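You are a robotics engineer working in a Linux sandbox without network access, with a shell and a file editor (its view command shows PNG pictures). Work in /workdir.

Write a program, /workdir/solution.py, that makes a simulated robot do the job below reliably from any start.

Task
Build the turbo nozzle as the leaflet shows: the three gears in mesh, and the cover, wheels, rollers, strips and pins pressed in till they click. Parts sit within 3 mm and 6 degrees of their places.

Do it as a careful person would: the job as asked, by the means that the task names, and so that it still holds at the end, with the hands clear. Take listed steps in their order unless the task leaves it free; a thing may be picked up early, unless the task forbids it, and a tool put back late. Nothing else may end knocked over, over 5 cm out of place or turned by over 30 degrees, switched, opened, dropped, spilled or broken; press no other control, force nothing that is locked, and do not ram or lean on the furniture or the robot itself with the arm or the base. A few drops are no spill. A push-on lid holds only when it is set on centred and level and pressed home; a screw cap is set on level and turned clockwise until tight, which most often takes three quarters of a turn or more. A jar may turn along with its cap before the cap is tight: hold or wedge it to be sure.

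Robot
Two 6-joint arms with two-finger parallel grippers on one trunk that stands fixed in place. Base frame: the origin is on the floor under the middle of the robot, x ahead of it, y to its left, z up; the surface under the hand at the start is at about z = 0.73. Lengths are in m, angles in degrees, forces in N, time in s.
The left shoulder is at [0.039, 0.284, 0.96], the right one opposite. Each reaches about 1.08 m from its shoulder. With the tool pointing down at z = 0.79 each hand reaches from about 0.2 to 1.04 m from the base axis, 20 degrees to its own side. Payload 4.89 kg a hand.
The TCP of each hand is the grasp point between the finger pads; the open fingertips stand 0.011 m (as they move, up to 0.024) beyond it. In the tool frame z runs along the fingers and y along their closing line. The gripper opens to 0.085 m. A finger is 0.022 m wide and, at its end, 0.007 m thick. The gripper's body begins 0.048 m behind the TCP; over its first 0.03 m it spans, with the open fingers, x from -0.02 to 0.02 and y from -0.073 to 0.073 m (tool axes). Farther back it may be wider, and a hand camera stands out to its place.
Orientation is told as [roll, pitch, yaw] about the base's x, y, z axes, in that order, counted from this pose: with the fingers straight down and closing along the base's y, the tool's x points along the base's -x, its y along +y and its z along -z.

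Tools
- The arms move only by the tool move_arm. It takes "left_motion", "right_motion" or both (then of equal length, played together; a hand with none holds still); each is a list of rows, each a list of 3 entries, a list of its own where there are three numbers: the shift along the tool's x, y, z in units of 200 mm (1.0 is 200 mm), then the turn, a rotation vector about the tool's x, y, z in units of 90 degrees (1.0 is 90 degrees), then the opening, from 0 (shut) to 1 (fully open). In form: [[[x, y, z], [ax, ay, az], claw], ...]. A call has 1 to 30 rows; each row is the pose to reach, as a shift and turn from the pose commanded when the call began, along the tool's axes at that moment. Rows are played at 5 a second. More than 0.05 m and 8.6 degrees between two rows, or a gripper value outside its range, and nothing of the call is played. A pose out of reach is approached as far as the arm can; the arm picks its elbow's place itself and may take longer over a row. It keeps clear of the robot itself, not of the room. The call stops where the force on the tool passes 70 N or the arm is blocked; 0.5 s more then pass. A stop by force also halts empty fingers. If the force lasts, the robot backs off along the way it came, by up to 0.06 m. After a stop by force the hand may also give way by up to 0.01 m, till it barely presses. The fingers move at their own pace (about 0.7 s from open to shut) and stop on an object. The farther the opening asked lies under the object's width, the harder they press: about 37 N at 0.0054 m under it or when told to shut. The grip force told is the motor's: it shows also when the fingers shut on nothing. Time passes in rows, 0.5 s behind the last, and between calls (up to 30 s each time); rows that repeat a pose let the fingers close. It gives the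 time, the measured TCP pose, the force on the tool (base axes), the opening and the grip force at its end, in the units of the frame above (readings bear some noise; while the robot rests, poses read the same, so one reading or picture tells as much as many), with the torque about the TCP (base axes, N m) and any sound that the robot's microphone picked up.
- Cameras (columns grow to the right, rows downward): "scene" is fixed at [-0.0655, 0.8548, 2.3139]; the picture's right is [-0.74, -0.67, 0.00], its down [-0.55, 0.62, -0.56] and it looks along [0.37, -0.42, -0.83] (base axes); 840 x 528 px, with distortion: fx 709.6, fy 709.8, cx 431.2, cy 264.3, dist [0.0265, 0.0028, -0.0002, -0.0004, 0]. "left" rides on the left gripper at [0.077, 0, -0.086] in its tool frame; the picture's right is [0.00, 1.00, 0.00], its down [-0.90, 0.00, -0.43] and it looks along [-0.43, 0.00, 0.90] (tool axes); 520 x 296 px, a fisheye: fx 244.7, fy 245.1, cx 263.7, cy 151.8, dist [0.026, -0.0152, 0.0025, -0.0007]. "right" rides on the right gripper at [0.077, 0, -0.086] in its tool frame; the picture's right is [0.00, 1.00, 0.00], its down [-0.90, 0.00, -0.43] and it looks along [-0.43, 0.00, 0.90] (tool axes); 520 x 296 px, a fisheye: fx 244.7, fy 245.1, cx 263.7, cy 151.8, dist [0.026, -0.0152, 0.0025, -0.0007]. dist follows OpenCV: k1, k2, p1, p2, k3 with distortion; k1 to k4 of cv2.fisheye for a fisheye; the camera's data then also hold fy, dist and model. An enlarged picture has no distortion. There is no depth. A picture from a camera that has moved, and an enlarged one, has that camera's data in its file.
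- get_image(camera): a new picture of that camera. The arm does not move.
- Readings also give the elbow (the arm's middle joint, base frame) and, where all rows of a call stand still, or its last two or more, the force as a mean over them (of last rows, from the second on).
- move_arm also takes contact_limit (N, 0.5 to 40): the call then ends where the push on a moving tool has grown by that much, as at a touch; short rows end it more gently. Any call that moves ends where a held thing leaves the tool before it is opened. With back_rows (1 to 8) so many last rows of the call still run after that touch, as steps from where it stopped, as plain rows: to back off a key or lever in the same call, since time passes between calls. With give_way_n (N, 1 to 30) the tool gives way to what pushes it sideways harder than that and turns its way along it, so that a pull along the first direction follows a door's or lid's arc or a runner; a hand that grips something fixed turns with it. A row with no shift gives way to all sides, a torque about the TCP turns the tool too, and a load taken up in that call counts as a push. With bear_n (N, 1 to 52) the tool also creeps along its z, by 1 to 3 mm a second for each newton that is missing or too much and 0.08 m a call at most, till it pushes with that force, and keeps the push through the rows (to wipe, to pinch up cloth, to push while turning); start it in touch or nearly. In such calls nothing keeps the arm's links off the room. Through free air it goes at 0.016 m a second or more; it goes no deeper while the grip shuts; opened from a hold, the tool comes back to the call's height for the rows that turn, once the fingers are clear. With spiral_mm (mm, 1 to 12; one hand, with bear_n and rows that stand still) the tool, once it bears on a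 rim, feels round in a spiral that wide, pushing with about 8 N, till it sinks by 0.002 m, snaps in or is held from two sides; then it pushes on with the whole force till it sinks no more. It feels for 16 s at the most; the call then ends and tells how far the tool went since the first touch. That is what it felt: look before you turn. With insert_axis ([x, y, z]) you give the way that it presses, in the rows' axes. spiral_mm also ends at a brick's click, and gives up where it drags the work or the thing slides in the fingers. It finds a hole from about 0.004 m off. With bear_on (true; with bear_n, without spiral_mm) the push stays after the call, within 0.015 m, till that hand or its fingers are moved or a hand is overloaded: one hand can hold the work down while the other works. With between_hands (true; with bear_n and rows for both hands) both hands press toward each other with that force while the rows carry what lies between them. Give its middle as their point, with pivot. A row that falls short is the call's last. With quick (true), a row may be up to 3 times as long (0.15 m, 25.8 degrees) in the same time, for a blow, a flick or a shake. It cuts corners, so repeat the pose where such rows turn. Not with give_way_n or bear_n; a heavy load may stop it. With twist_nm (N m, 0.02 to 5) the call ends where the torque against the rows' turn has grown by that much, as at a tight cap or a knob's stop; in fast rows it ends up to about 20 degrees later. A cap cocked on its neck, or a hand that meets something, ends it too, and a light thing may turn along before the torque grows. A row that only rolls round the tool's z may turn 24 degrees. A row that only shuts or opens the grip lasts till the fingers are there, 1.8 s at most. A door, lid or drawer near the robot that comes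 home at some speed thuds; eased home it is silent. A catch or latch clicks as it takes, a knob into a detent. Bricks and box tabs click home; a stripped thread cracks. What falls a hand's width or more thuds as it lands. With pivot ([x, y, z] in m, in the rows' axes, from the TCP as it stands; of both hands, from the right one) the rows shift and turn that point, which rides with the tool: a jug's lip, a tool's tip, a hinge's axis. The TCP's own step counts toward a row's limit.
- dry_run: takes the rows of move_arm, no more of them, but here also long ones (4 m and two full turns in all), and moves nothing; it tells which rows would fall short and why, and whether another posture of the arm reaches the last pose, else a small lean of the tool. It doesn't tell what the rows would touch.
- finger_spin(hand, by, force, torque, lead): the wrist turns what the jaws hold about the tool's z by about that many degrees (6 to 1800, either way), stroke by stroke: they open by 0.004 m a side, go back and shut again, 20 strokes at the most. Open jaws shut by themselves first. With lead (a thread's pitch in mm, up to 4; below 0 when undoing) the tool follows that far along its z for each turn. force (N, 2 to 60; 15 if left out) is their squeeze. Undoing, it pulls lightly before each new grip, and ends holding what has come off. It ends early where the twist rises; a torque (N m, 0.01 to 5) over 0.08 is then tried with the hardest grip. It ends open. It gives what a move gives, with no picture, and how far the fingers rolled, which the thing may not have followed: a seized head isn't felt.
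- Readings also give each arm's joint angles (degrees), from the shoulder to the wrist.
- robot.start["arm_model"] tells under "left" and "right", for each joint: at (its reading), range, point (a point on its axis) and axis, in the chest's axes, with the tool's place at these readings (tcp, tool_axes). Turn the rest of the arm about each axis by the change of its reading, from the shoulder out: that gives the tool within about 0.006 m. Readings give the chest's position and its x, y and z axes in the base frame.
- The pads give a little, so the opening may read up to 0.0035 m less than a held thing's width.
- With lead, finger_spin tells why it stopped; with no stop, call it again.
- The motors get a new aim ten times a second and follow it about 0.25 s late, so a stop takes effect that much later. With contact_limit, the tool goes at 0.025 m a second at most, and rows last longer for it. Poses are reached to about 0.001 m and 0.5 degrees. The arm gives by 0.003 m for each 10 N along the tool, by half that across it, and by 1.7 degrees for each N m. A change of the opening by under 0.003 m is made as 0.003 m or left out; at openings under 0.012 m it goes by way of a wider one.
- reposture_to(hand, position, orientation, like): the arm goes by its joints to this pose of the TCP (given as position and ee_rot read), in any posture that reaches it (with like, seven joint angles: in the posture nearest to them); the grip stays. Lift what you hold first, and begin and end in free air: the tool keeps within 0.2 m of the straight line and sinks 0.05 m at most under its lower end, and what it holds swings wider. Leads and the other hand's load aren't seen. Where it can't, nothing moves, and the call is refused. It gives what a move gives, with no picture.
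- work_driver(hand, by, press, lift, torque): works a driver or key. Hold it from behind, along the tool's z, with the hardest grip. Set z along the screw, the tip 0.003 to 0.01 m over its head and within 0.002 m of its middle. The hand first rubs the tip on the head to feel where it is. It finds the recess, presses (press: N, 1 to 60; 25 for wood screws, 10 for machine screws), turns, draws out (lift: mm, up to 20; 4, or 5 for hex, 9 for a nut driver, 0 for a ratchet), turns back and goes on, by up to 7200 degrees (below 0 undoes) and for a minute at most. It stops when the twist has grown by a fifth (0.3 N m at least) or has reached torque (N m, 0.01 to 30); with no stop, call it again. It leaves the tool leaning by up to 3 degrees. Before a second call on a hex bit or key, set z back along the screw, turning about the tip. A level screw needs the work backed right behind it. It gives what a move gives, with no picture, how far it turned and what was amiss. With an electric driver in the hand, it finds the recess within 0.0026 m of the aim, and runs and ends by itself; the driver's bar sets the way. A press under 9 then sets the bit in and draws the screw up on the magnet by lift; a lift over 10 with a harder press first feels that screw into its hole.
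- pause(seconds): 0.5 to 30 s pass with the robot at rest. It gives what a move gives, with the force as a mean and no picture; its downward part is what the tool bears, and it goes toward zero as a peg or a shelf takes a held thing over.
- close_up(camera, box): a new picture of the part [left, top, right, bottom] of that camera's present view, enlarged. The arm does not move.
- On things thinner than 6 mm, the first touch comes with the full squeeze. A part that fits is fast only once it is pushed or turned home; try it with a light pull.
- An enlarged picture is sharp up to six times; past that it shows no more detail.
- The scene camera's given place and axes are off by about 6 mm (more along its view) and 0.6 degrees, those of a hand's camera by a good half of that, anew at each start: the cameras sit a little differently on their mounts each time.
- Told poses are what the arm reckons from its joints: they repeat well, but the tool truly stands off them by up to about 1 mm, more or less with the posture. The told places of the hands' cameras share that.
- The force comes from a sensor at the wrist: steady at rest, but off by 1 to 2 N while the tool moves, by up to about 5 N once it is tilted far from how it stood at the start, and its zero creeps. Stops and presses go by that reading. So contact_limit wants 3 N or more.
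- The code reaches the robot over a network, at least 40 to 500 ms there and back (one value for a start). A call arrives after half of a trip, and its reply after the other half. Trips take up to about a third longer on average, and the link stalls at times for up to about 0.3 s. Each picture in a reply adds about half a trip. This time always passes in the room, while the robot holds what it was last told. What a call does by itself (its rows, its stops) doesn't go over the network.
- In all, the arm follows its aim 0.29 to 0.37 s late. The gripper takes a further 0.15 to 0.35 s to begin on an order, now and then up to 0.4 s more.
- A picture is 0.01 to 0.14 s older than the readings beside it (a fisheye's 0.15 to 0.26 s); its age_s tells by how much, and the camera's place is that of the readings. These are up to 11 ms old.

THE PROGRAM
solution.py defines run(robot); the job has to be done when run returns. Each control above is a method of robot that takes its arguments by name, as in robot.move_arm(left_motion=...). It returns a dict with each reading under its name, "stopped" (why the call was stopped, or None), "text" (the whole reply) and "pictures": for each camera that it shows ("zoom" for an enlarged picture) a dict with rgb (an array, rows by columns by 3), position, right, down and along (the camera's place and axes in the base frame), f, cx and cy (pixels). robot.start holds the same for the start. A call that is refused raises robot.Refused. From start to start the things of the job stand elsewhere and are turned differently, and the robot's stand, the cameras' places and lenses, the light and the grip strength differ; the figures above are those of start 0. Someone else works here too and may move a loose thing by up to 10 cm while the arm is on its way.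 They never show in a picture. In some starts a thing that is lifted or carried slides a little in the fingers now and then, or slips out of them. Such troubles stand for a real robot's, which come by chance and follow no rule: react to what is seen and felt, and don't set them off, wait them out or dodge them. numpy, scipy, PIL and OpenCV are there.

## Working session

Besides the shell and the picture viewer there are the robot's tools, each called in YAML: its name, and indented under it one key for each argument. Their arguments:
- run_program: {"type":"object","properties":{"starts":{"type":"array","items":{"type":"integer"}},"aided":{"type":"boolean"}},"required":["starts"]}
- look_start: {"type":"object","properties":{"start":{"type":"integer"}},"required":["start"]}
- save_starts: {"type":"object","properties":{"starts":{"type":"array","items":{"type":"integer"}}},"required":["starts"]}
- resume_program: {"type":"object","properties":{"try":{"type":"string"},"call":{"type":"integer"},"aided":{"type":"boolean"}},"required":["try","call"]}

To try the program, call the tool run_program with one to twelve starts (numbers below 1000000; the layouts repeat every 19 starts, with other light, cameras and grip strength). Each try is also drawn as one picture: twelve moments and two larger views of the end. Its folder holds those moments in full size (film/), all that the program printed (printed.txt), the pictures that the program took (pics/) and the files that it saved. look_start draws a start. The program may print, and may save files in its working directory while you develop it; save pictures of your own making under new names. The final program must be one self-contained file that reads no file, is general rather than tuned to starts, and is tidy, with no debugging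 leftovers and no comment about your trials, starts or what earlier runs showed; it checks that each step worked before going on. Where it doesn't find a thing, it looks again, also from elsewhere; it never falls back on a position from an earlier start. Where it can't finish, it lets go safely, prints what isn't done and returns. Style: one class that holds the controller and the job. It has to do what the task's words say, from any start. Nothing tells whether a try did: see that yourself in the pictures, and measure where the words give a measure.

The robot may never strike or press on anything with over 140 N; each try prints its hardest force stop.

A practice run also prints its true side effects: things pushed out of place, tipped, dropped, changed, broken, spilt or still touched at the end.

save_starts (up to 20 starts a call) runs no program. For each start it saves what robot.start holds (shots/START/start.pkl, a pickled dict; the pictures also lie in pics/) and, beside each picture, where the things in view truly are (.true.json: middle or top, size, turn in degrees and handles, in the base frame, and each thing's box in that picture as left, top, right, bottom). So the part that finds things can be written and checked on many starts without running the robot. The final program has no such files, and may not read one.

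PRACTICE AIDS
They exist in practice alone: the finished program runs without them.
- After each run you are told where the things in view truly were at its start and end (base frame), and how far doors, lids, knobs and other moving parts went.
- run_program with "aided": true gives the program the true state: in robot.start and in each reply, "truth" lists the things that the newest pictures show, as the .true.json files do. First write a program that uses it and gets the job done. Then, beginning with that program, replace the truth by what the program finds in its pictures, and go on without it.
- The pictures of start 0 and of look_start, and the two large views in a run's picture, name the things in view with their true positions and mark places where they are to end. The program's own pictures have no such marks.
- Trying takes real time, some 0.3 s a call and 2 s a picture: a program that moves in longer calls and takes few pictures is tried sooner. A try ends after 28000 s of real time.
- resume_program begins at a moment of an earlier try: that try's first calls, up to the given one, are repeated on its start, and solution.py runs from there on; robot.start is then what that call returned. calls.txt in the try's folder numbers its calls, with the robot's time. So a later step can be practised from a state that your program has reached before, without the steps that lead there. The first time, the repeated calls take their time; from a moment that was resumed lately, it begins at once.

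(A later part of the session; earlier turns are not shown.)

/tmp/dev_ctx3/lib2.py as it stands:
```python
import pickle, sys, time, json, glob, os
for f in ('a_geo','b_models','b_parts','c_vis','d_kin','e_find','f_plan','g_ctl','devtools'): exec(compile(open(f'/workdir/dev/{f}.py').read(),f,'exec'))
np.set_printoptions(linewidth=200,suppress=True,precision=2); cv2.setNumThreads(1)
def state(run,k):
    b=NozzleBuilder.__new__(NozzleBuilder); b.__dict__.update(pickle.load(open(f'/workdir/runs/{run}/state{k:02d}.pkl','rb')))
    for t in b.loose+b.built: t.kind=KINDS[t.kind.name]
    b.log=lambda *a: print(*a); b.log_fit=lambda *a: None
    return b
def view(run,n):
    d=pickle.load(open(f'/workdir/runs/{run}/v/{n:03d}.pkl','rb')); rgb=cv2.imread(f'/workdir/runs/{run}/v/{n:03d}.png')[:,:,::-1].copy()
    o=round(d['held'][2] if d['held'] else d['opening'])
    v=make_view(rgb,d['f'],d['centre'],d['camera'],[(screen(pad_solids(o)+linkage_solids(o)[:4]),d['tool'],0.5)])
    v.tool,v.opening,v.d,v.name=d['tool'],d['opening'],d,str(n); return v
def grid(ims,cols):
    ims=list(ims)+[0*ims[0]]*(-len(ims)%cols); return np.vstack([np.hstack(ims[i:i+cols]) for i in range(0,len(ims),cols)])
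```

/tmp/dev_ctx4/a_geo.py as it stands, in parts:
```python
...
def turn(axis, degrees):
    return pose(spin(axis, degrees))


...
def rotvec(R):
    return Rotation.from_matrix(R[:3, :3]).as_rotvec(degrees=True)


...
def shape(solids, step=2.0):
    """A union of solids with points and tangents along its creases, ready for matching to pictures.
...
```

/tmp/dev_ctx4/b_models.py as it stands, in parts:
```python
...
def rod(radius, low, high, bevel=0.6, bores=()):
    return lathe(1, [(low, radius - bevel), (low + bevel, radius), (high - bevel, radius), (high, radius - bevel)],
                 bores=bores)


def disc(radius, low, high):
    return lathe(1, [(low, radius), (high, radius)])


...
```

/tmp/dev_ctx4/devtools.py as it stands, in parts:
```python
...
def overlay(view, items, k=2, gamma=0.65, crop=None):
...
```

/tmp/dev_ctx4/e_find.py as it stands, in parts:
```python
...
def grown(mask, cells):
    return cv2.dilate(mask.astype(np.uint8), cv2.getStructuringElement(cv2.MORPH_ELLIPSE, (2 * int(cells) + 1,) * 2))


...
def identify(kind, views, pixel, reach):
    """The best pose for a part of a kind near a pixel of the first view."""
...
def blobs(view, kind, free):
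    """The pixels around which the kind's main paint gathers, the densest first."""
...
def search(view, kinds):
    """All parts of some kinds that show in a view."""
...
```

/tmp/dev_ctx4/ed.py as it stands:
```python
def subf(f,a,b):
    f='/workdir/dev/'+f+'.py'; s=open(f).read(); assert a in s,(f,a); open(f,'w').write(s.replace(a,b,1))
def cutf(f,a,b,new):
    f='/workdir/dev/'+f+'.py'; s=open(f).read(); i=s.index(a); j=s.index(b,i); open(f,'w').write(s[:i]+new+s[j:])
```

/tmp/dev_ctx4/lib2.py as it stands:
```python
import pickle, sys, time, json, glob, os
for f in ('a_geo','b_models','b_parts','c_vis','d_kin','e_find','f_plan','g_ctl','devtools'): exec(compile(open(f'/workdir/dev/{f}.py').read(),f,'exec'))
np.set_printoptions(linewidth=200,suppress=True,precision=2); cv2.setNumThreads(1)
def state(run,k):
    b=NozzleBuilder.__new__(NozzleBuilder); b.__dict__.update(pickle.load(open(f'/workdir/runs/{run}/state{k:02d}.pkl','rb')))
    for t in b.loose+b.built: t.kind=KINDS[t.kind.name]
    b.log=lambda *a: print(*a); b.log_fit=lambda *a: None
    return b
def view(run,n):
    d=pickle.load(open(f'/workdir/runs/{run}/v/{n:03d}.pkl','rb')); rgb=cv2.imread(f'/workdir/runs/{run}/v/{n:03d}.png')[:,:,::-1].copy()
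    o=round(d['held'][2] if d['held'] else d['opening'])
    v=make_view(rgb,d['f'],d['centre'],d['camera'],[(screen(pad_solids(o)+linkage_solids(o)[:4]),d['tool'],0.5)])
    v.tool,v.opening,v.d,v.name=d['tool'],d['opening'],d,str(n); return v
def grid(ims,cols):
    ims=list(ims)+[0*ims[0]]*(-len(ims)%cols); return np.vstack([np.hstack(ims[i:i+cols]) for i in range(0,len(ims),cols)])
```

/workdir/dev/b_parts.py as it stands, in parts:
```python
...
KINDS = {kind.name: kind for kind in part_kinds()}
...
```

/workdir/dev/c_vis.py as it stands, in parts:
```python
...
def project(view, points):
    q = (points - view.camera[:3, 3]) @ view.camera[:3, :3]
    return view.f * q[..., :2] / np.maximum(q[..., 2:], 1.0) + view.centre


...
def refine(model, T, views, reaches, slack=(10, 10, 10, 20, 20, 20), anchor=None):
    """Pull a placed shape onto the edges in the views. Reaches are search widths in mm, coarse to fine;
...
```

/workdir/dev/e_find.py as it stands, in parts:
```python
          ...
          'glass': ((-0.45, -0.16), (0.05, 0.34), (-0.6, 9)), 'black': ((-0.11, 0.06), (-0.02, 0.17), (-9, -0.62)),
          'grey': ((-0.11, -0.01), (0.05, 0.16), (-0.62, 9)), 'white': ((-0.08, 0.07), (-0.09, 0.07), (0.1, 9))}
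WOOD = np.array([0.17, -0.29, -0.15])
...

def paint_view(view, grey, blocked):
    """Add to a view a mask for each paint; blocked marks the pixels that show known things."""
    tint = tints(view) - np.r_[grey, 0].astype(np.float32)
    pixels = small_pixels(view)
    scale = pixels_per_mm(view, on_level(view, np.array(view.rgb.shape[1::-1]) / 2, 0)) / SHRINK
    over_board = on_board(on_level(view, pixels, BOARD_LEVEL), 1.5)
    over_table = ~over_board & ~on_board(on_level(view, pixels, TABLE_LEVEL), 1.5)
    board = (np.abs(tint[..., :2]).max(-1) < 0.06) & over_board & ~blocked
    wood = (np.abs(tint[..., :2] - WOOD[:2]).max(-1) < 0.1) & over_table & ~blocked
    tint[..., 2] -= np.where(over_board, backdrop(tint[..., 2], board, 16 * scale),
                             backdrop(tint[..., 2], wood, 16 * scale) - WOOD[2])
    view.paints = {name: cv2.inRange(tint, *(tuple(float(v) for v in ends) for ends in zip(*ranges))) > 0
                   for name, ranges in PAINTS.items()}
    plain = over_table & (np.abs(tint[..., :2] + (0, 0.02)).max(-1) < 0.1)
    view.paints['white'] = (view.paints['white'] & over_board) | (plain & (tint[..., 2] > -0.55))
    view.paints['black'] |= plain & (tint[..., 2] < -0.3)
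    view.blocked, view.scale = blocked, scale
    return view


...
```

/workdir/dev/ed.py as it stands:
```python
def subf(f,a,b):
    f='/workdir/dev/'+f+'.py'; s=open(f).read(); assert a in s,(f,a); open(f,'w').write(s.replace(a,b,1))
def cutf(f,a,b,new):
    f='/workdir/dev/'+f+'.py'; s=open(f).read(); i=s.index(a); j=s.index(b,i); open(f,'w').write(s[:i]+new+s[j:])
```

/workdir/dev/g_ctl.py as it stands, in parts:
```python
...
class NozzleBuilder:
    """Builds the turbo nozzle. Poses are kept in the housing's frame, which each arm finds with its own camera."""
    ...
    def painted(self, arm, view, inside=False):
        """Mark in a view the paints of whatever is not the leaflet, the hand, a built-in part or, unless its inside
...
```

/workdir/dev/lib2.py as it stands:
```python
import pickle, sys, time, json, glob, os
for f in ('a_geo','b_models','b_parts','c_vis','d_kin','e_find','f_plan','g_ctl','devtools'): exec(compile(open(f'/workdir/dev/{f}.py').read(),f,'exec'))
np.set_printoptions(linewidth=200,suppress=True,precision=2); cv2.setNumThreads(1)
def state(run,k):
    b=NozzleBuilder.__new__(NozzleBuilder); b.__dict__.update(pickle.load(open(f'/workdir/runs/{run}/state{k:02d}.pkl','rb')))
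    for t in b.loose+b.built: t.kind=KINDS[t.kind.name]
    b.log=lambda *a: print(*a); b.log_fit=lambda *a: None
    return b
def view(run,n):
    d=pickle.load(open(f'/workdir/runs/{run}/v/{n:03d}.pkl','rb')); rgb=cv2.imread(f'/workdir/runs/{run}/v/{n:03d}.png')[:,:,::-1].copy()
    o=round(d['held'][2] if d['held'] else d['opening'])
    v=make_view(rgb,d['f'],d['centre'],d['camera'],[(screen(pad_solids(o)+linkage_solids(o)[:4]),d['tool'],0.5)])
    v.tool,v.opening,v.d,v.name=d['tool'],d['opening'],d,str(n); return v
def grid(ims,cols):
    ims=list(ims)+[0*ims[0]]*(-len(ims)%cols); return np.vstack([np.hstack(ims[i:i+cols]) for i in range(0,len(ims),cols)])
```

run_program:
  starts: [39,40,42]

```text
start 39: the program ran to its end; ended at 68 s after 38 calls; force stops 0; side effects: none; picture: runs/019_start39/film.png
truly, at the start (base frame, m): white bearing block middle [0.523, 0.379, 0.759], turned 115.0 degrees; white bearing block middle [0.556, 0.316, 0.759], turned -7.0 degrees; brush roll middle [0.77, 0.26, 0.761], turned -90.0 degrees; idler gear middle [0.719, 0.335, 0.755], turned -19.0 degrees; yellow turbine middle [0.69, 0.198, 0.764], turned -90.0 degrees; nozzle sole middle [0.77, -0.245, 0.755], turned -90.0 degrees; large rear wheel middle [0.778, -0.019, 0.753], turned -83.0 degrees; small blue roller middle [0.66, -0.208, 0.751], turned 60.0 degrees; bristle strip middle [0.528, -0.246, 0.748], turned -166.0 degrees; red lock pin middle [0.704, -0.405, 0.751], turned 29.0 degrees; large rear wheel middle [0.708, -0.309, 0.753], turned -83.0 degrees; small blue roller middle [0.601, -0.18, 0.751], turned 107.0 degrees; bristle strip middle [0.597, -0.435, 0.742], turned -41.0 degrees; red lock pin middle [0.632, -0.329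, 0.751], turned -137.0 degrees; clear turbine cover middle [0.502, 0.22, 0.754], turned 29.0 degrees; nozzle housing middle [0.639, -0.01, 0.763], turned -90.0 degrees
truly, at the end (base frame, m): white bearing block middle [0.523, 0.379, 0.759], turned 115.0 degrees; white bearing block middle [0.556, 0.316, 0.759], turned -7.0 degrees; brush roll middle [0.77, 0.26, 0.761], turned -90.0 degrees; idler gear middle [0.719, 0.335, 0.755], turned -19.0 degrees; yellow turbine middle [0.69, 0.198, 0.764], turned -90.0 degrees; nozzle sole middle [0.77, -0.245, 0.755], turned -90.0 degrees; large rear wheel middle [0.778, -0.019, 0.753], turned -83.0 degrees; small blue roller middle [0.66, -0.208, 0.751], turned 60.0 degrees; bristle strip middle [0.528, -0.246, 0.748], turned -166.0 degrees; red lock pin middle [0.704, -0.405, 0.751], turned 29.0 degrees; large rear wheel middle [0.708, -0.309, 0.753], turned -83.0 degrees; small blue roller middle [0.601, -0.18, 0.751], turned 107.0 degrees; bristle strip middle [0.597, -0.435, 0.742], turned -41.0 degrees; red lock pin middle [0.632, -0.329, 0.751], turned -137.0 degrees; clear turbine cover middle [0.502, 0.22, 0.754], turned 29.0 degrees; nozzle housing middle [0.639, -0.01, 0.763], turned -90.0 degrees

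start 40: the program ran to its end; ended at 70 s after 38 calls; force stops 0; side effects: none; picture: runs/019_start40/film.png
truly, at the start (base frame, m): white bearing block middle [0.578, 0.285, 0.759], turned -73.0 degrees; white bearing block middle [0.592, 0.358, 0.747], turned -37.0 degrees; brush roll middle [0.72, 0.21, 0.761], turned -90.0 degrees; idler gear middle [0.633, 0.305, 0.755], turned -25.0 degrees; yellow turbine middle [0.598, 0.13, 0.762], turned 163.0 degrees; nozzle sole middle [0.72, -0.295, 0.755], turned -90.0 degrees; large rear wheel middle [0.609, -0.266, 0.753], turned 179.0 degrees; small blue roller middle [0.733, -0.099, 0.751], turned 97.0 degrees; bristle strip middle [0.46, -0.231, 0.747], turned 148.0 degrees; red lock pin middle [0.703, -0.464, 0.751], turned 16.0 degrees; large rear wheel middle [0.534, -0.301, 0.753], turned 179.0 degrees; small blue roller middle [0.442, -0.303, 0.739], turned 76.0 degrees; bristle strip middle [0.427, -0.46, 0.736], turned -103.0 degrees; red lock pin middle [0.808, -0.384, 0.739], turned -90.0 degrees; clear turbine cover middle [0.502, 0.151, 0.758], turned -113.0 degrees; nozzle housing middle [0.589, -0.06, 0.763], turned -90.0 degrees
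truly, at the end (base frame, m): white bearing block middle [0.578, 0.285, 0.759], turned -73.0 degrees; white bearing block middle [0.592, 0.358, 0.747], turned -37.0 degrees; brush roll middle [0.72, 0.21, 0.761], turned -90.0 degrees; idler gear middle [0.633, 0.305, 0.755], turned -25.0 degrees; yellow turbine middle [0.598, 0.13, 0.762], turned 163.0 degrees; nozzle sole middle [0.72, -0.295, 0.755], turned -90.0 degrees; large rear wheel middle [0.609, -0.266, 0.753], turned 179.0 degrees; small blue roller middle [0.733, -0.099, 0.751], turned 97.0 degrees; bristle strip middle [0.46, -0.231, 0.747], turned 148.0 degrees; red lock pin middle [0.703, -0.464, 0.751], turned 16.0 degrees; large rear wheel middle [0.534, -0.301, 0.753], turned 179.0 degrees; small blue roller middle [0.442, -0.303, 0.739], turned 76.0 degrees; bristle strip middle [0.427, -0.46, 0.736], turned -103.0 degrees; red lock pin middle [0.808, -0.384, 0.739], turned -90.0 degrees; clear turbine cover middle [0.502, 0.151, 0.758], turned -113.0 degrees; nozzle housing middle [0.589, -0.06, 0.763], turned -90.0 degrees

start 42: the program ran to its end; ended at 82 s after 38 calls; force stops 0; side effects: none; picture: runs/019_start42/film.png
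truly, at the start (base frame, m): white bearing block middle [0.562, 0.176, 0.759], turned -151.0 degrees; white bearing block middle [0.583, 0.407, 0.747], turned -25.0 degrees; brush roll middle [0.766, 0.28, 0.757], turned -179.0 degrees; idler gear middle [0.407, 0.027, 0.739], turned 17.0 degrees; yellow turbine middle [0.64, 0.197, 0.764], turned -90.0 degrees; nozzle sole middle [0.72, -0.245, 0.755], turned -90.0 degrees; large rear wheel middle [0.614, -0.188, 0.753], turned -5.0 degrees; small blue roller middle [0.729, 0.089, 0.751], turned -10.0 degrees; bristle strip middle [0.521, -0.219, 0.748], turned -78.0 degrees; red lock pin middle [0.61, -0.274, 0.751], turned 144.0 degrees; large rear wheel middle [0.59, -0.399, 0.753], turned -5.0 degrees; small blue roller middle [0.663, -0.301, 0.751], turned -175.0 degrees; bristle strip middle [0.396, -0.348, 0.736], turned -7.0 degrees; red lock pin middle [0.46, -0.217, 0.743], turned -162.0 degrees; clear turbine cover middle [0.547, 0.262, 0.758], turned 47.0 degrees; nozzle housing middle [0.589, -0.01, 0.763], turned -90.0 degrees
truly, at the end (base frame, m): white bearing block middle [0.562, 0.176, 0.759], turned -151.0 degrees; white bearing block middle [0.583, 0.407, 0.747], turned -25.0 degrees; brush roll middle [0.766, 0.28, 0.757], turned -179.0 degrees; idler gear middle [0.407, 0.027, 0.739], turned 17.0 degrees; yellow turbine middle [0.64, 0.197, 0.764], turned -90.0 degrees; nozzle sole middle [0.72, -0.245, 0.755], turned -90.0 degrees; large rear wheel middle [0.614, -0.188, 0.753], turned -5.0 degrees; small blue roller middle [0.729, 0.089, 0.751], turned -10.0 degrees; bristle strip middle [0.521, -0.219, 0.748], turned -78.0 degrees; red lock pin middle [0.61, -0.274, 0.751],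 turned 144.0 degrees; large rear wheel middle [0.59, -0.399, 0.753], turned -5.0 degrees; small blue roller middle [0.663, -0.301, 0.751], turned -175.0 degrees; bristle strip middle [0.396, -0.348, 0.736], turned -7.0 degrees; red lock pin middle [0.46, -0.217, 0.743], turned -162.0 degrees; clear turbine cover middle [0.547, 0.262, 0.758], turned 47.0 degrees; nozzle housing middle [0.589, -0.01, 0.763], turned -90.0 degrees
```

```bash
cd /workdir; for s in 39 40 42; do grep -v scan runs/019_start$s/log.txt | cut -c1-120 | grep -v "oblique [35]"; done; python3 - <<'EOF'
import cv2,numpy as np
ims=[[cv2.resize(cv2.imread(f'runs/019_start{s}/v/{n:03d}.png'),(390,390),interpolation=cv2.INTER_AREA) for n in (9,11,12,13)] for s in (39,40,42)]
cv2.imwrite('pics/m.png',np.vstack([np.hstack(r) for r in ims]))
EOF
```

```text
   11 pads right [2.77 2.07 2.11 0.13 0.34 0.03] 0.86
   21 housing right [591.19 -11.06 743.47  -0.16   0.02  -0.1 ] 0.68
   38 inspect sole -> sole [ 178.88 -234.97   12.15] [-0. -0.  1.] 1.10 0.84 0.52 0.13 pic 10
   38    beside wheel -> wheel [ 117.19 -299.13   10.99] 1.16
   45 oblique 42 1 12
   51 housing here [ 0.26  0.37 -0.22 -0.06  0.02  0.08] 0.65 1007
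   58 housing here [-0.12  0.5   0.05  0.01 -0.06  0.01] 0.63 1153
   68 housing here [-0.25 -0.01  0.38  0.02 -0.02  0.05] 0.64 1343
   10 pads right [-1.58 -0.74  1.33  0.12 -0.25 -0.11] 0.79
   20 housing right [540.46 -60.12 742.87   0.01   0.16   0.12] 0.64
   40 inspect sole -> sole [ 178.56 -235.38   11.89] [-0.  0.  1.] 1.12 0.84 0.55 0.04 pic 10
   46 oblique 42 1 12
   53 housing here [ 0.61  0.28 -0.53 -0.04  0.05 -0.06] 0.59 1045
   60 housing here [ 0.15  0.04 -0.39 -0.01 -0.04 -0.04] 0.58 1212
   70 housing here [ 0.14 -0.32 -0.22  0.11 -0.04  0.02] 0.61 1393
   14 pads right [-4.46 -0.42  2.97  0.04 -0.1  -0.02] 0.85
   25 housing right [541.19 -10.09 742.86   0.04  -0.09   0.07] 0.72
   47 inspect sole -> sole [ 178.73 -235.43   12.18] [-0. -0.  1.] 1.19 0.90 0.58 0.53 pic 10
   47    beside roller -> roller [ 121.64 -291.68    7.72] 1.08
   55 oblique 42 1 12
   63 housing here [-0.02  0.1   0.26 -0.06 -0.04 -0.04] 0.69 1004
   71 housing here [-0.51 -0.21  0.17  0.08 -0.06 -0.03] 0.72 1203
   82 housing here [-0.77 -0.24  0.36  0.02 -0.06 -0.01] 0.71 1361
```

View /workdir/pics/m.png

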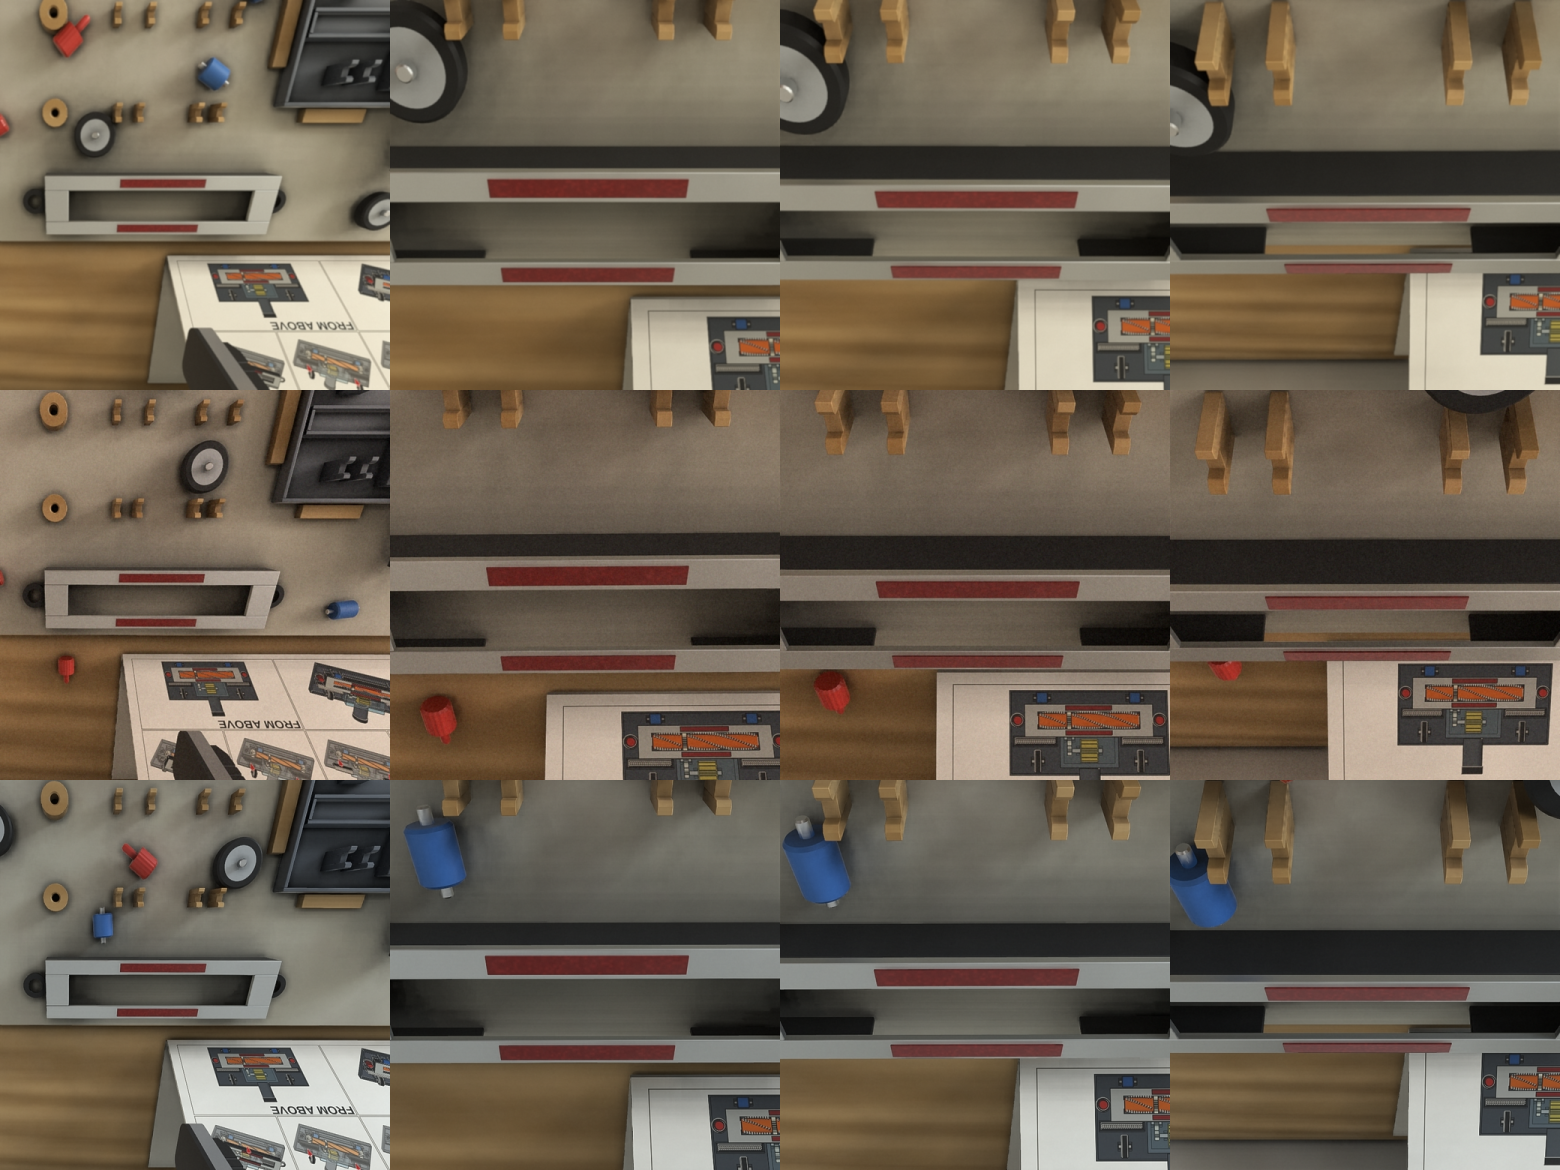

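```bash
cd /workdir; export OMP_NUM_THREADS=1 OPENBLAS_NUM_THREADS=1; cat > dev/t22.py <<'EOF'
exec(open('/workdir/dev/lib2.py').read())
kind=KINDS['sole']
for s in (39,40,42):
    run=f'019_start{s}'; T=pickle.load(open(f'runs/{run}/sole.pkl','rb')); out=[]
    for ns in ((9,10),(11,),(12,),(13,)):
        vs=[view(run,n) for n in ns]
        fs=[refine(kind.model,T@turn(Z,a),vs,(2,1.2,0.7),(1,1,1,1,1,1)) for a in (0,180)]
        out.append('%.2f/%.2f (%.2f/%.2f)'%(fs[0].share,fs[1].share,fs[0].even_share,fs[1].even_share))
    print(s,rotvec(T).round(),out)
EOF
python3 dev/t22.py
```

```text
39 [-0.  0.  0.] ['0.84/0.84 (0.83/0.83)', '0.84/0.75 (0.74/0.60)', '0.78/0.71 (0.67/0.58)', '0.67/0.63 (0.57/0.53)']
40 [ 0.  0. -0.] ['0.84/0.83 (0.84/0.83)', '0.79/0.72 (0.71/0.59)', '0.77/0.70 (0.66/0.57)', '0.68/0.62 (0.60/0.53)']
42 [-0.  0. -0.] ['0.90/0.89 (0.89/0.88)', '0.84/0.77 (0.75/0.62)', '0.79/0.74 (0.66/0.59)', '0.75/0.69 (0.64/0.56)']
```

```bash
cd /workdir; cat dev/t15.py dev/t16.py; ls runs | sed 's/_start.*//' | uniq -c | tr '\n' ' '; ls runs/012_start2 runs/011_start2 2>/dev/null | head -20 | tr '\n' ' '
```

```text
exec(open('/workdir/dev/lib.py').read())
dirs=[d for d in sorted(glob.glob('/workdir/runs/01[0-2]_start*')) if (os.path.basename(d),'r') in CAL]
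seen=set(); D=[]
for d in dirs[::-1]:
    st=int(d.split('start')[1])
    if st not in seen: seen.add(st); D.append(d)
res={}
for d in D[int(sys.argv[1])::2]:
    t0=time.time(); F=[]
    for p in sorted(glob.glob(d+'/?_s??.png')):
        v=pv(p); v.screens=[(HOUSING,np.eye(4),0)]
        for th in search(v,KINDS.values()):
            F.append((th.kind.name,th.T,th.score,th.share,th.paint,th.gap,p,v.H,project(v,carry(th.T,th.kind.middle))))
    res[v.start]=F; print(v.start,len(F),'%.1f'%(time.time()-t0))
pickle.dump(res,open(f'dev/sv_{sys.argv[1]}.pkl','wb'))
exec(open('/workdir/dev/lib.py').read())
res={**pickle.load(open('dev/sv_0.pkl','rb')),**pickle.load(open('dev/sv_1.pkl','rb'))}
good={n:[] for n in KINDS}; bad={n:[] for n in KINDS}
for st,F in sorted(res.items()):
    things=[Record(kind=KINDS[f[0]],T=f[1],score=f[2],share=f[3],paint=f[4],p=f[6],H=f[7],px=f[8]) for f in F]
    keep=[]
    for th in sorted(things,key=lambda t:-t.score):
        if not any(overlap(th,o) for o in keep): keep.append(th)
    tr=[(k,t) for k,t in enumerate(TRUTH[str(st)]) if 'housing' not in t['name'] and 'leaflet' not in t['name']]
    used=set()
    for k,t in tr:
        kind=kind_of(t); c=1000*np.array(t['centre'])
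        C=[(np.linalg.norm(carry(th.H@th.T,kind.middle)-c),i) for i,th in enumerate(keep) if th.kind is kind]
        e,i=min(C) if C else (99,-1)
        if e<15:
            used.add(i); good[kind.name].append((keep[i].score,e))
            if e>13 or keep[i].score<0.8: print('weak',st,k,kind.name,'e %.1f score %.2f'%(e,keep[i].score),t['tilt'])
        else: print('MISSED',st,k,kind.name,round(e),t['tilt'])
    for i,th in enumerate(keep):
        if i not in used:
            bad[th.kind.name].append(th.score)
            if th.score>0.8: print('false',st,th.kind.name,'%.2f %.2f %.2f'%(th.score,th.share,th.paint),th.T[:3,3],th.p[-9:],th.px)
for n in KINDS: print(n,'good',np.percentile([g[0] for g in good[n]],[0,10,50]),'err',np.percentile([g[1] for g in good[n]],[50,90,100]),'bad',len(bad[n]),np.sort(bad[n])[-3:])
      1 002       1 003       1 004       1 005       1 006       3 007       1 008       1 009       1 010      12 011      12 012       1 013       1 014       6 015       8 016       1 017       1 018       3 019 runs/011_start2: H.json calls.txt film film.png l_h0.json l_h0.png l_h1.json l_h1.png l_h2.json l_h2.png l_h3.json l_h3.png l_h4.json l_h4.png l_p25.json l_p25.png l_p50.json l_p50.png l_p85.json 
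```

```bash
cd /workdir; export OMP_NUM_THREADS=1 OPENBLAS_NUM_THREADS=1; python3 - <<'EOF'
exec(open('/workdir/dev/ed.py').read())
subf('e_find',"""    view.paints['white'] = (view.paints['white'] & over_board) | (plain & (tint[..., 2] > -0.55))
""","""    pale = view.paints['white'] & over_board
    view.paints['white'] = (pale & ((tint[..., 2] > 0.1) | outlined(light, pale & ~blocked, 6 * scale))) | (plain & (tint[..., 2] > -0.55))
""")
subf('e_find',"    tint[..., 2] -= np.where","    light = tint[..., 2].copy()\n    tint[..., 2] -= np.where")
subf('e_find',"(-0.09, 0.07), (0.1, 9))}","(-0.09, 0.07), (-0.2, 9))}")
subf('e_find',"def paint_view(",'''def outlined(light, area, reach):
    """The parts of an evenly coloured area that lie between sharp edges: a white thing may be no brighter than the board."""
    slope = np.hypot(*(cv2.Sobel(light, cv2.CV_32F, *d, scale=0.125) for d in ((1, 0), (0, 1))))
    inner = grown(~area, 2) == 0
    sharp = inner & (slope > max(0.025, 4 * np.median(slope[inner]) if inner.any() else 0))
    return grown(grown(sharp, reach) == 0, reach) == 0


def paint_view(''')
EOF
cat > dev/t23.py <<'EOF'
exec(open('/workdir/dev/lib2.py').read())
def pview(run,n,inside=False):
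    v=view(run,n); b=NozzleBuilder.__new__(NozzleBuilder); b.built=[Record(kind=KINDS[k],T=T) for k,T in v.d['built']]; b.leaflet=v.d['leaflet']
    return b.painted(Record(grey=v.d['grey']),v,inside)
if __name__=='__main__' and len(sys.argv)>1:
  ims=[]
  for run,n in [('016_start38',k) for k in (33,36,41,45)]+[('016_start39',20),('016_start40',20),('016_start42',19),('016_start45',19)]:
    v=pview(run,n); m=cv2.resize((v.paints['white']&~v.blocked).astype(np.uint8),(520,520),interpolation=cv2.INTER_NEAREST)
    im=v.rgb[:,:,::-1].copy(); im[m>0]=im[m>0]*0.5+np.array([0,128,0]); ims.append(cv2.resize(im,(390,390),interpolation=cv2.INTER_AREA))
    print(run,n,[(t.kind.name[:5],t.T[:3,3].round().tolist(),round(float(t.score),2),round(float(t.share),2),round(float(t.paint),2)) for t in search(v,[KINDS['idler gear'],KINDS['bearing block']])])
  cv2.imwrite('pics/m.png',grid(ims,4))
EOF
python3 dev/t23.py 1
```

```text
016_start38 33 [('idler', [64.0, 304.0, 11.0], 0.97, 0.65, 0.65)]
016_start38 36 []
016_start38 41 []
016_start38 45 [('beari', [105.0, 377.0, 16.0], 0.66, 0.44, 0.44), ('idler', [349.0, 331.0, -1.0], 0.67, 0.49, 0.42)]
016_start39 20 [('idler', [112.0, 34.0, 11.0], 0.69, 0.73, 0.36)]
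016_start40 20 [('beari', [34.0, 201.0, 16.0], 0.67, 0.44, 0.46), ('beari', [-69.0, 130.0, 12.0], 0.63, 0.39, 0.49), ('idler', [32.0, 199.0, 11.0], 0.69, 0.41, 0.56)]
016_start42 19 [('beari', [41.0, 417.0, 4.0], 1.2, 0.76, 0.88)]
016_start45 19 [('beari', [-118.0, 305.0, 0.0], 1.28, 0.79, 0.97), ('beari', [102.0, 368.0, 12.0], 0.66, 0.44, 0.55)]
```

View /workdir/pics/m.png

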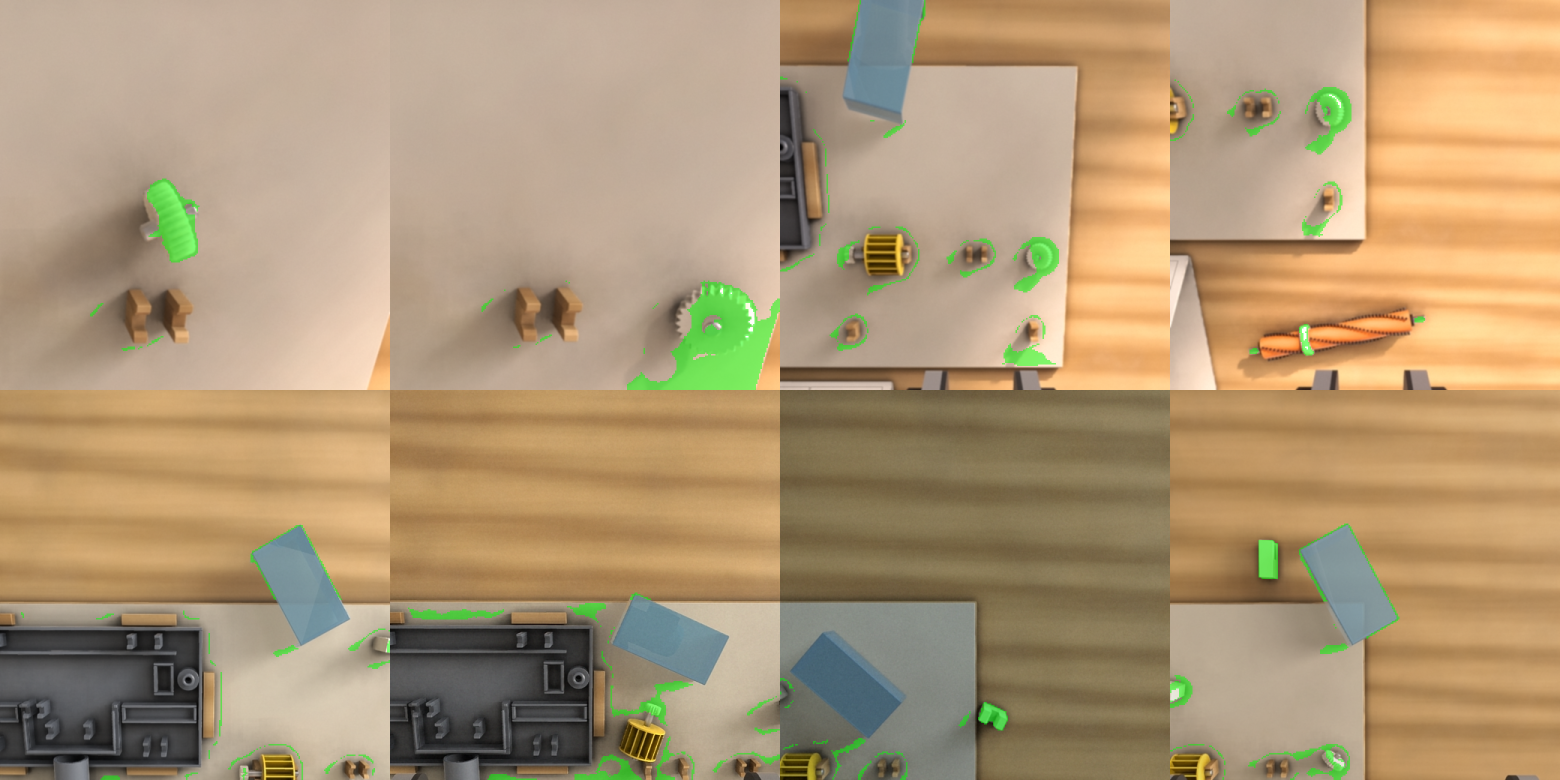

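```bash
cd /workdir; export OMP_NUM_THREADS=1 OPENBLAS_NUM_THREADS=1; cat > dev/t24.py <<'EOF'
import sys; sys.argv=sys.argv[:1]
exec(open('/workdir/dev/t23.py').read())
ims=[]; kind=KINDS['idler gear']; P=np.array([101.,368,8])
for n in (36,41,45):
  v=pview('016_start38',n); px=project(v,P)
  print(n,[np.round(b).tolist() for b in blobs(v,kind,~v.blocked)],px)
  for r in (12.4,13.4,14.2):
    kind.model=shape([disc(r,-4,4),rod(3,-9.5,9.5)],1.2)
    t=identify(kind,[v],px,10); print('  ',r,t.T[:3,3],t.T[:3,1],'%.2f %.2f %.2f'%(t.score,t.share,t.paint))
    k=6 if n>36 else 2; o=overlay(v,[(kind.model,t.T)],k=k); o=np.pad(o,((200,200),(200,200),(0,0))); c=(px*k).astype(int)+200
    ims.append(o[c[1]-170:c[1]+170,c[0]-170:c[0]+170])
cv2.imwrite('pics/m.png',grid(ims,3))
EOF
python3 dev/t24.py
```

```text
36 [[434.0, 518.0]] [433.35 422.47]
   12.4 [101.06 366.73  10.87] [ 0.2  -0.63  0.75] 0.48 0.40 0.35
   13.4 [101.13 365.97   8.57] [-0.29 -0.33  0.9 ] 0.37 0.34 0.32
   14.2 [100.58 365.9    8.31] [ 0.18 -0.37  0.91] 0.44 0.44 0.30
41 [[352.0, 340.0], [328.0, 476.0], [84.0, 338.0], [86.0, 460.0], [150.0, 174.0]] [345.83 340.4 ]
   12.4 [101.48 367.5    8.77] [ 0.01 -0.1   0.99] 0.62 0.82 0.17
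   13.4 [100.64 372.17  11.24] [ 0.19 -0.73  0.65] 0.73 0.49 0.49
   14.2 [ 99.55 372.01  11.88] [ 0.39 -0.63  0.67] 0.77 0.50 0.56
45 [[222.0, 146.0], [202.0, 190.0], [190.0, 304.0], [180.0, 458.0], [112.0, 174.0]] [213.5  144.71]
   12.4 [100.1  370.12   8.69] [ 0.19 -0.38  0.91] 0.54 0.60 0.26
   13.4 [101.98 369.33   8.59] [ 0.03 -0.39  0.92] 0.37 0.64 0.12
   14.2 [101.98 370.17   8.86] [-0.33 -0.27  0.9 ] 0.57 0.61 0.27
```

View /workdir/pics/m.png

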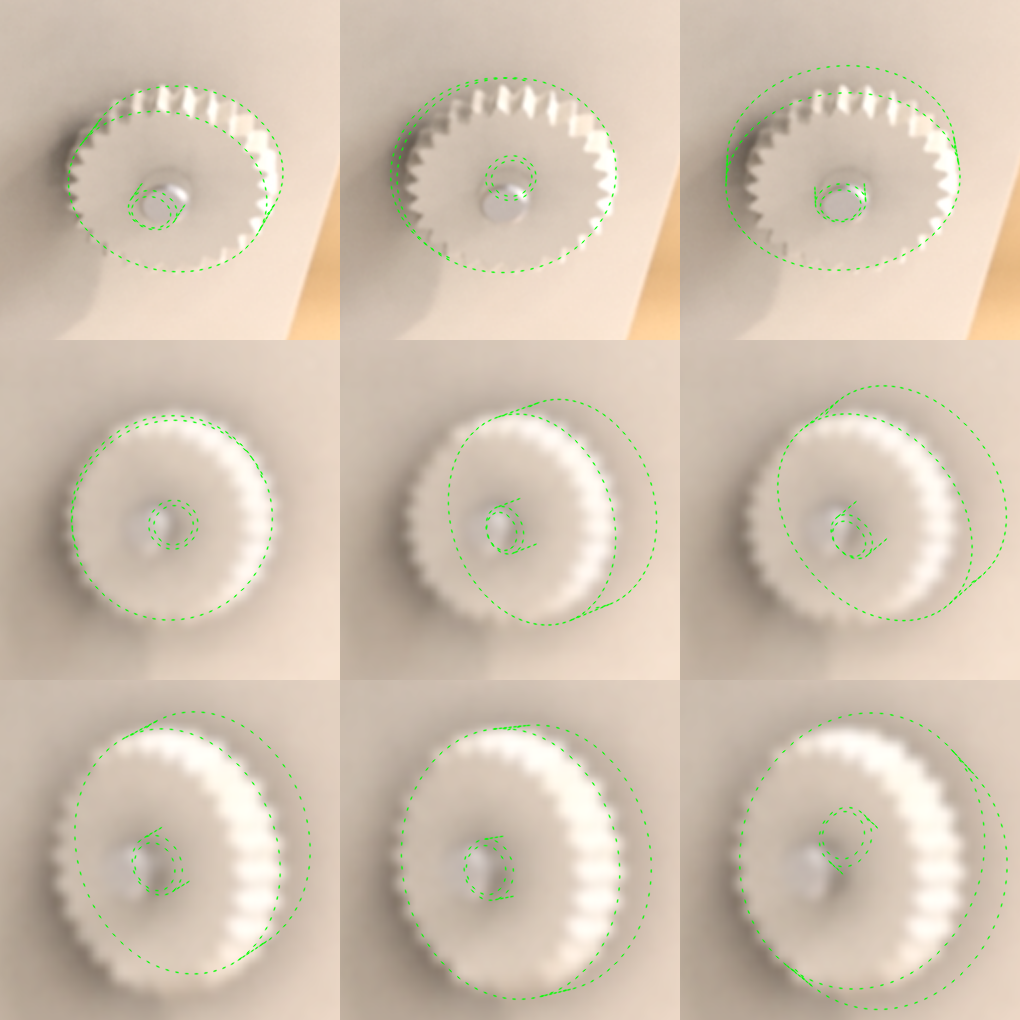

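```bash
cd /workdir; python3 - <<'EOF'
import json,glob
for s in range(19):
    for f in glob.glob(f'/workdir/shots/{s}/pics/*scene*.true.json'):
        d=json.load(open(f)); d=d if isinstance(d,list) else d.get('things',d)
        h=[t for t in d if 'housing' in t['name']]; h=h[0]['centre'] if h else None
        print(s,[(t['name'][:5],round(1000*(t['centre'][0]-h[0]+.048)),round(1000*(t['centre'][1]-h[1])),t['tilt']) for t in d if 'idler' in t['name']],end='; ')
EOF
echo; cat dev/t10.py dev/t11.py; sed -n 1,40p dev/lib.py | cut -c1-200; cat runs/016_start38/calls.txt | sed -n 84,92p
```

```text
0 [('idler', 63, 304, 9)]; 1 [('idler', 128, 345, 9)]; 2 [('idler', 92, 365, 9)]; 3 [('idler', 75, 340, 9)]; 4 [('idler', -134, 38, 90)]; 5 [('idler', -86, 66, 42)]; 6 [('idler', 146, 512, 122)]; 7 [('idler', 89, 367, 9)]; 8 [('idler', 125, 394, 9)]; 9 [('idler', 65, 257, 9)]; 10 [('idler', 79, 457, 61)]; 11 [('idler', 239, 256, 9)]; 
exec(open('/workdir/dev/lib.py').read())
rng=np.random.default_rng(0)
starts=[int(a) for a in sys.argv[2].split(',')]; only=sys.argv[3].split(',') if len(sys.argv)>3 else None
res={}
for st in starts:
    d=f'/workdir/runs/012_start{st}'
    for p in sorted(glob.glob(d+'/?_t??a.png')):
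        k=int(p[-7:-5]); t=TRUTH[str(st)][k]; kind=kind_of(t)
        if only and not any(o in kind.name for o in only): continue
        V=[pv(p),pv(p.replace('a.png','b.png'))]
        for v in V: v.screens=[(HOUSING,np.eye(4),0)]
        c=carry(inverse(V[0].H),1000*np.array(t['centre']))
        t0=time.time()
        th=identify(kind,V,project(V[0],c+np.r_[rng.uniform(-6,6,2),0]),12)
        e=carry(th.T,kind.middle)-c
        res[st,k]=(kind.name,th.T,th.score,th.share,th.paint,th.gap,e,time.time()-t0,p)
pickle.dump(res,open(f'dev/id_{sys.argv[1]}.pkl','wb'))
exec(open('/workdir/dev/lib.py').read())
res={**pickle.load(open('dev/id_a.pkl','rb')),**pickle.load(open('dev/id_b.pkl','rb'))}
for n in KINDS:
    R=[(k,r) for k,r in res.items() if r[0]==n]
    if not R: continue
    E=np.array([r[6] for k,r in R]); med=np.median(E,0)
    print(n,len(R),'median err',med,'score %.2f share %.2f paint %.2f t %.1f'%tuple(np.median([[r[2],r[3],r[4],r[7]] for k,r in R],0)),'min score %.2f'%min(r[2] for k,r in R))
    for k,r in R:
        if np.linalg.norm(r[6]-med)>2.0 or r[3]<0.45: print('    ',k,r[6],'score %.2f share %.2f paint %.2f gap %.1f'%r[2:6],TRUTH[str(k[0])][k[1]]['tilt'])
import pickle, sys, time, json, glob, os
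for f in ('a_geo','b_models','c_vis','d_kin','devtools'): exec(compile(open(f'/workdir/dev/{f}.py').read(),f,'exec'))
np.set_printoptions(linewidth=200,suppress=True,precision=2)
def rundir(st): return glob.glob(f'/workdir/runs/01[01]_start{st}')[0]
def lv(path,fix=None):
    v=load_view(path,fix); j=json.load(open(path+'.json')); v.tool=np.array(j['tool']); v.width=j['width']; v.hand=j['hand']; return v
CAL=pickle.load(open('/workdir/dev/cal.pkl','rb'))
TRUTH=json.load(open('/workdir/dev/truth.json'))
def hv(path):
    """a view in the housing's frame"""
    path=path[:-4] if path.endswith('.png') else path
    run,name=path.split('/')[-2:]; F,H=CAL[run,name[0]]
    v=lv(path,F); v.camera=inverse(H)@v.camera; v.tool=inverse(H)@v.tool; v.H=H; v.run=run; v.start=int(run.split('start')[1]); return v
for f in ('b_parts','e_find','f_plan'): exec(compile(open(f'/workdir/dev/{f}.py').read(),f,'exec'))
cv2.setNumThreads(1)
KINDS={k.name:k for k in part_kinds()}
HOUSING=shape(housing_solids())
ENDS=pickle.load(open('/workdir/dev/ends.pkl','rb')) if os.path.exists('/workdir/dev/ends.pkl') else {}
def kind_of(t):
    for w in ('block','idler','cover','turbine','brush','roller','strip','wheel','sole','pin'):
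        if w in t['name']: return [k for n,k in KINDS.items() if w in n][0]
GREY={}
def pv(path):
    v=hv(path); key=(v.run,v.hand)
    if key not in GREY:
        w=hv(f'/workdir/runs/{v.run}/{v.hand[0]}_h0'); P=on_level(w,small_pixels(w),0)
        m=on_board(P,-8)&((np.abs(P[...,1])>160)|(P[...,0]>115)); GREY[key]=np.median(tints(w)[m],0)[:2]
    px=small_pixels(v)[1::3,1::3]; LEAF=shape([leaflet_solid(ENDS.get(v.start%19,(-280,280)))],50); v.grey=GREY[key]
    leaf=hidden(LEAF,on_level(v,px,TABLE_LEVEL).reshape(-1,3),v.camera[:3,3]).reshape(px.shape[:2])
    leaf=cv2.resize(leaf.astype(np.uint8),(260,260),interpolation=cv2.INTER_NEAREST)
    blocked=grown(leaf|stencil(v,pad_solids(v.width)+linkage_solids(round(v.width))[:4],v.tool)|stencil(v,HOUSING.solids,np.eye(4)),2)>0
    return paint_view(v,GREY[key],blocked)
COL=dict(red=(0,0,255),orange=(0,128,255),yellow=(0,255,255),blue=(255,0,0),glass=(255,255,0),black=(255,0,255),grey=(0,255,0),white=(255,255,255))
def paintpic(v):
    im=(cv2.resize(v.rgb[:,:,::-1],(260,260),interpolation=cv2.INTER_AREA)*0.6).astype(np.uint8)
    for n,c in COL.items(): im[v.paints[n]&~v.blocked]=c
    im[v.blocked]//=2
    return im
def grid(ims,cols):
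    ims=list(ims)+[0*ims[0]]*(-len(ims)%cols); return np.vstack([np.hstack(ims[i:i+cols]) for i in range(0,len(ims),cols)])
84 176.0 s close_up
85 180.4 s move_arm
86 182.2 s move_arm
87 182.5 s close_up
88 185.7 s move_arm
89 186.0 s close_up
90 188.3 s move_arm
91 188.6 s close_up
92 192.6 s move_armTraceback (most recent call last):
  File "<stdin>", line 6, in <module>
TypeError: 'NoneType' object is not subscriptable
```

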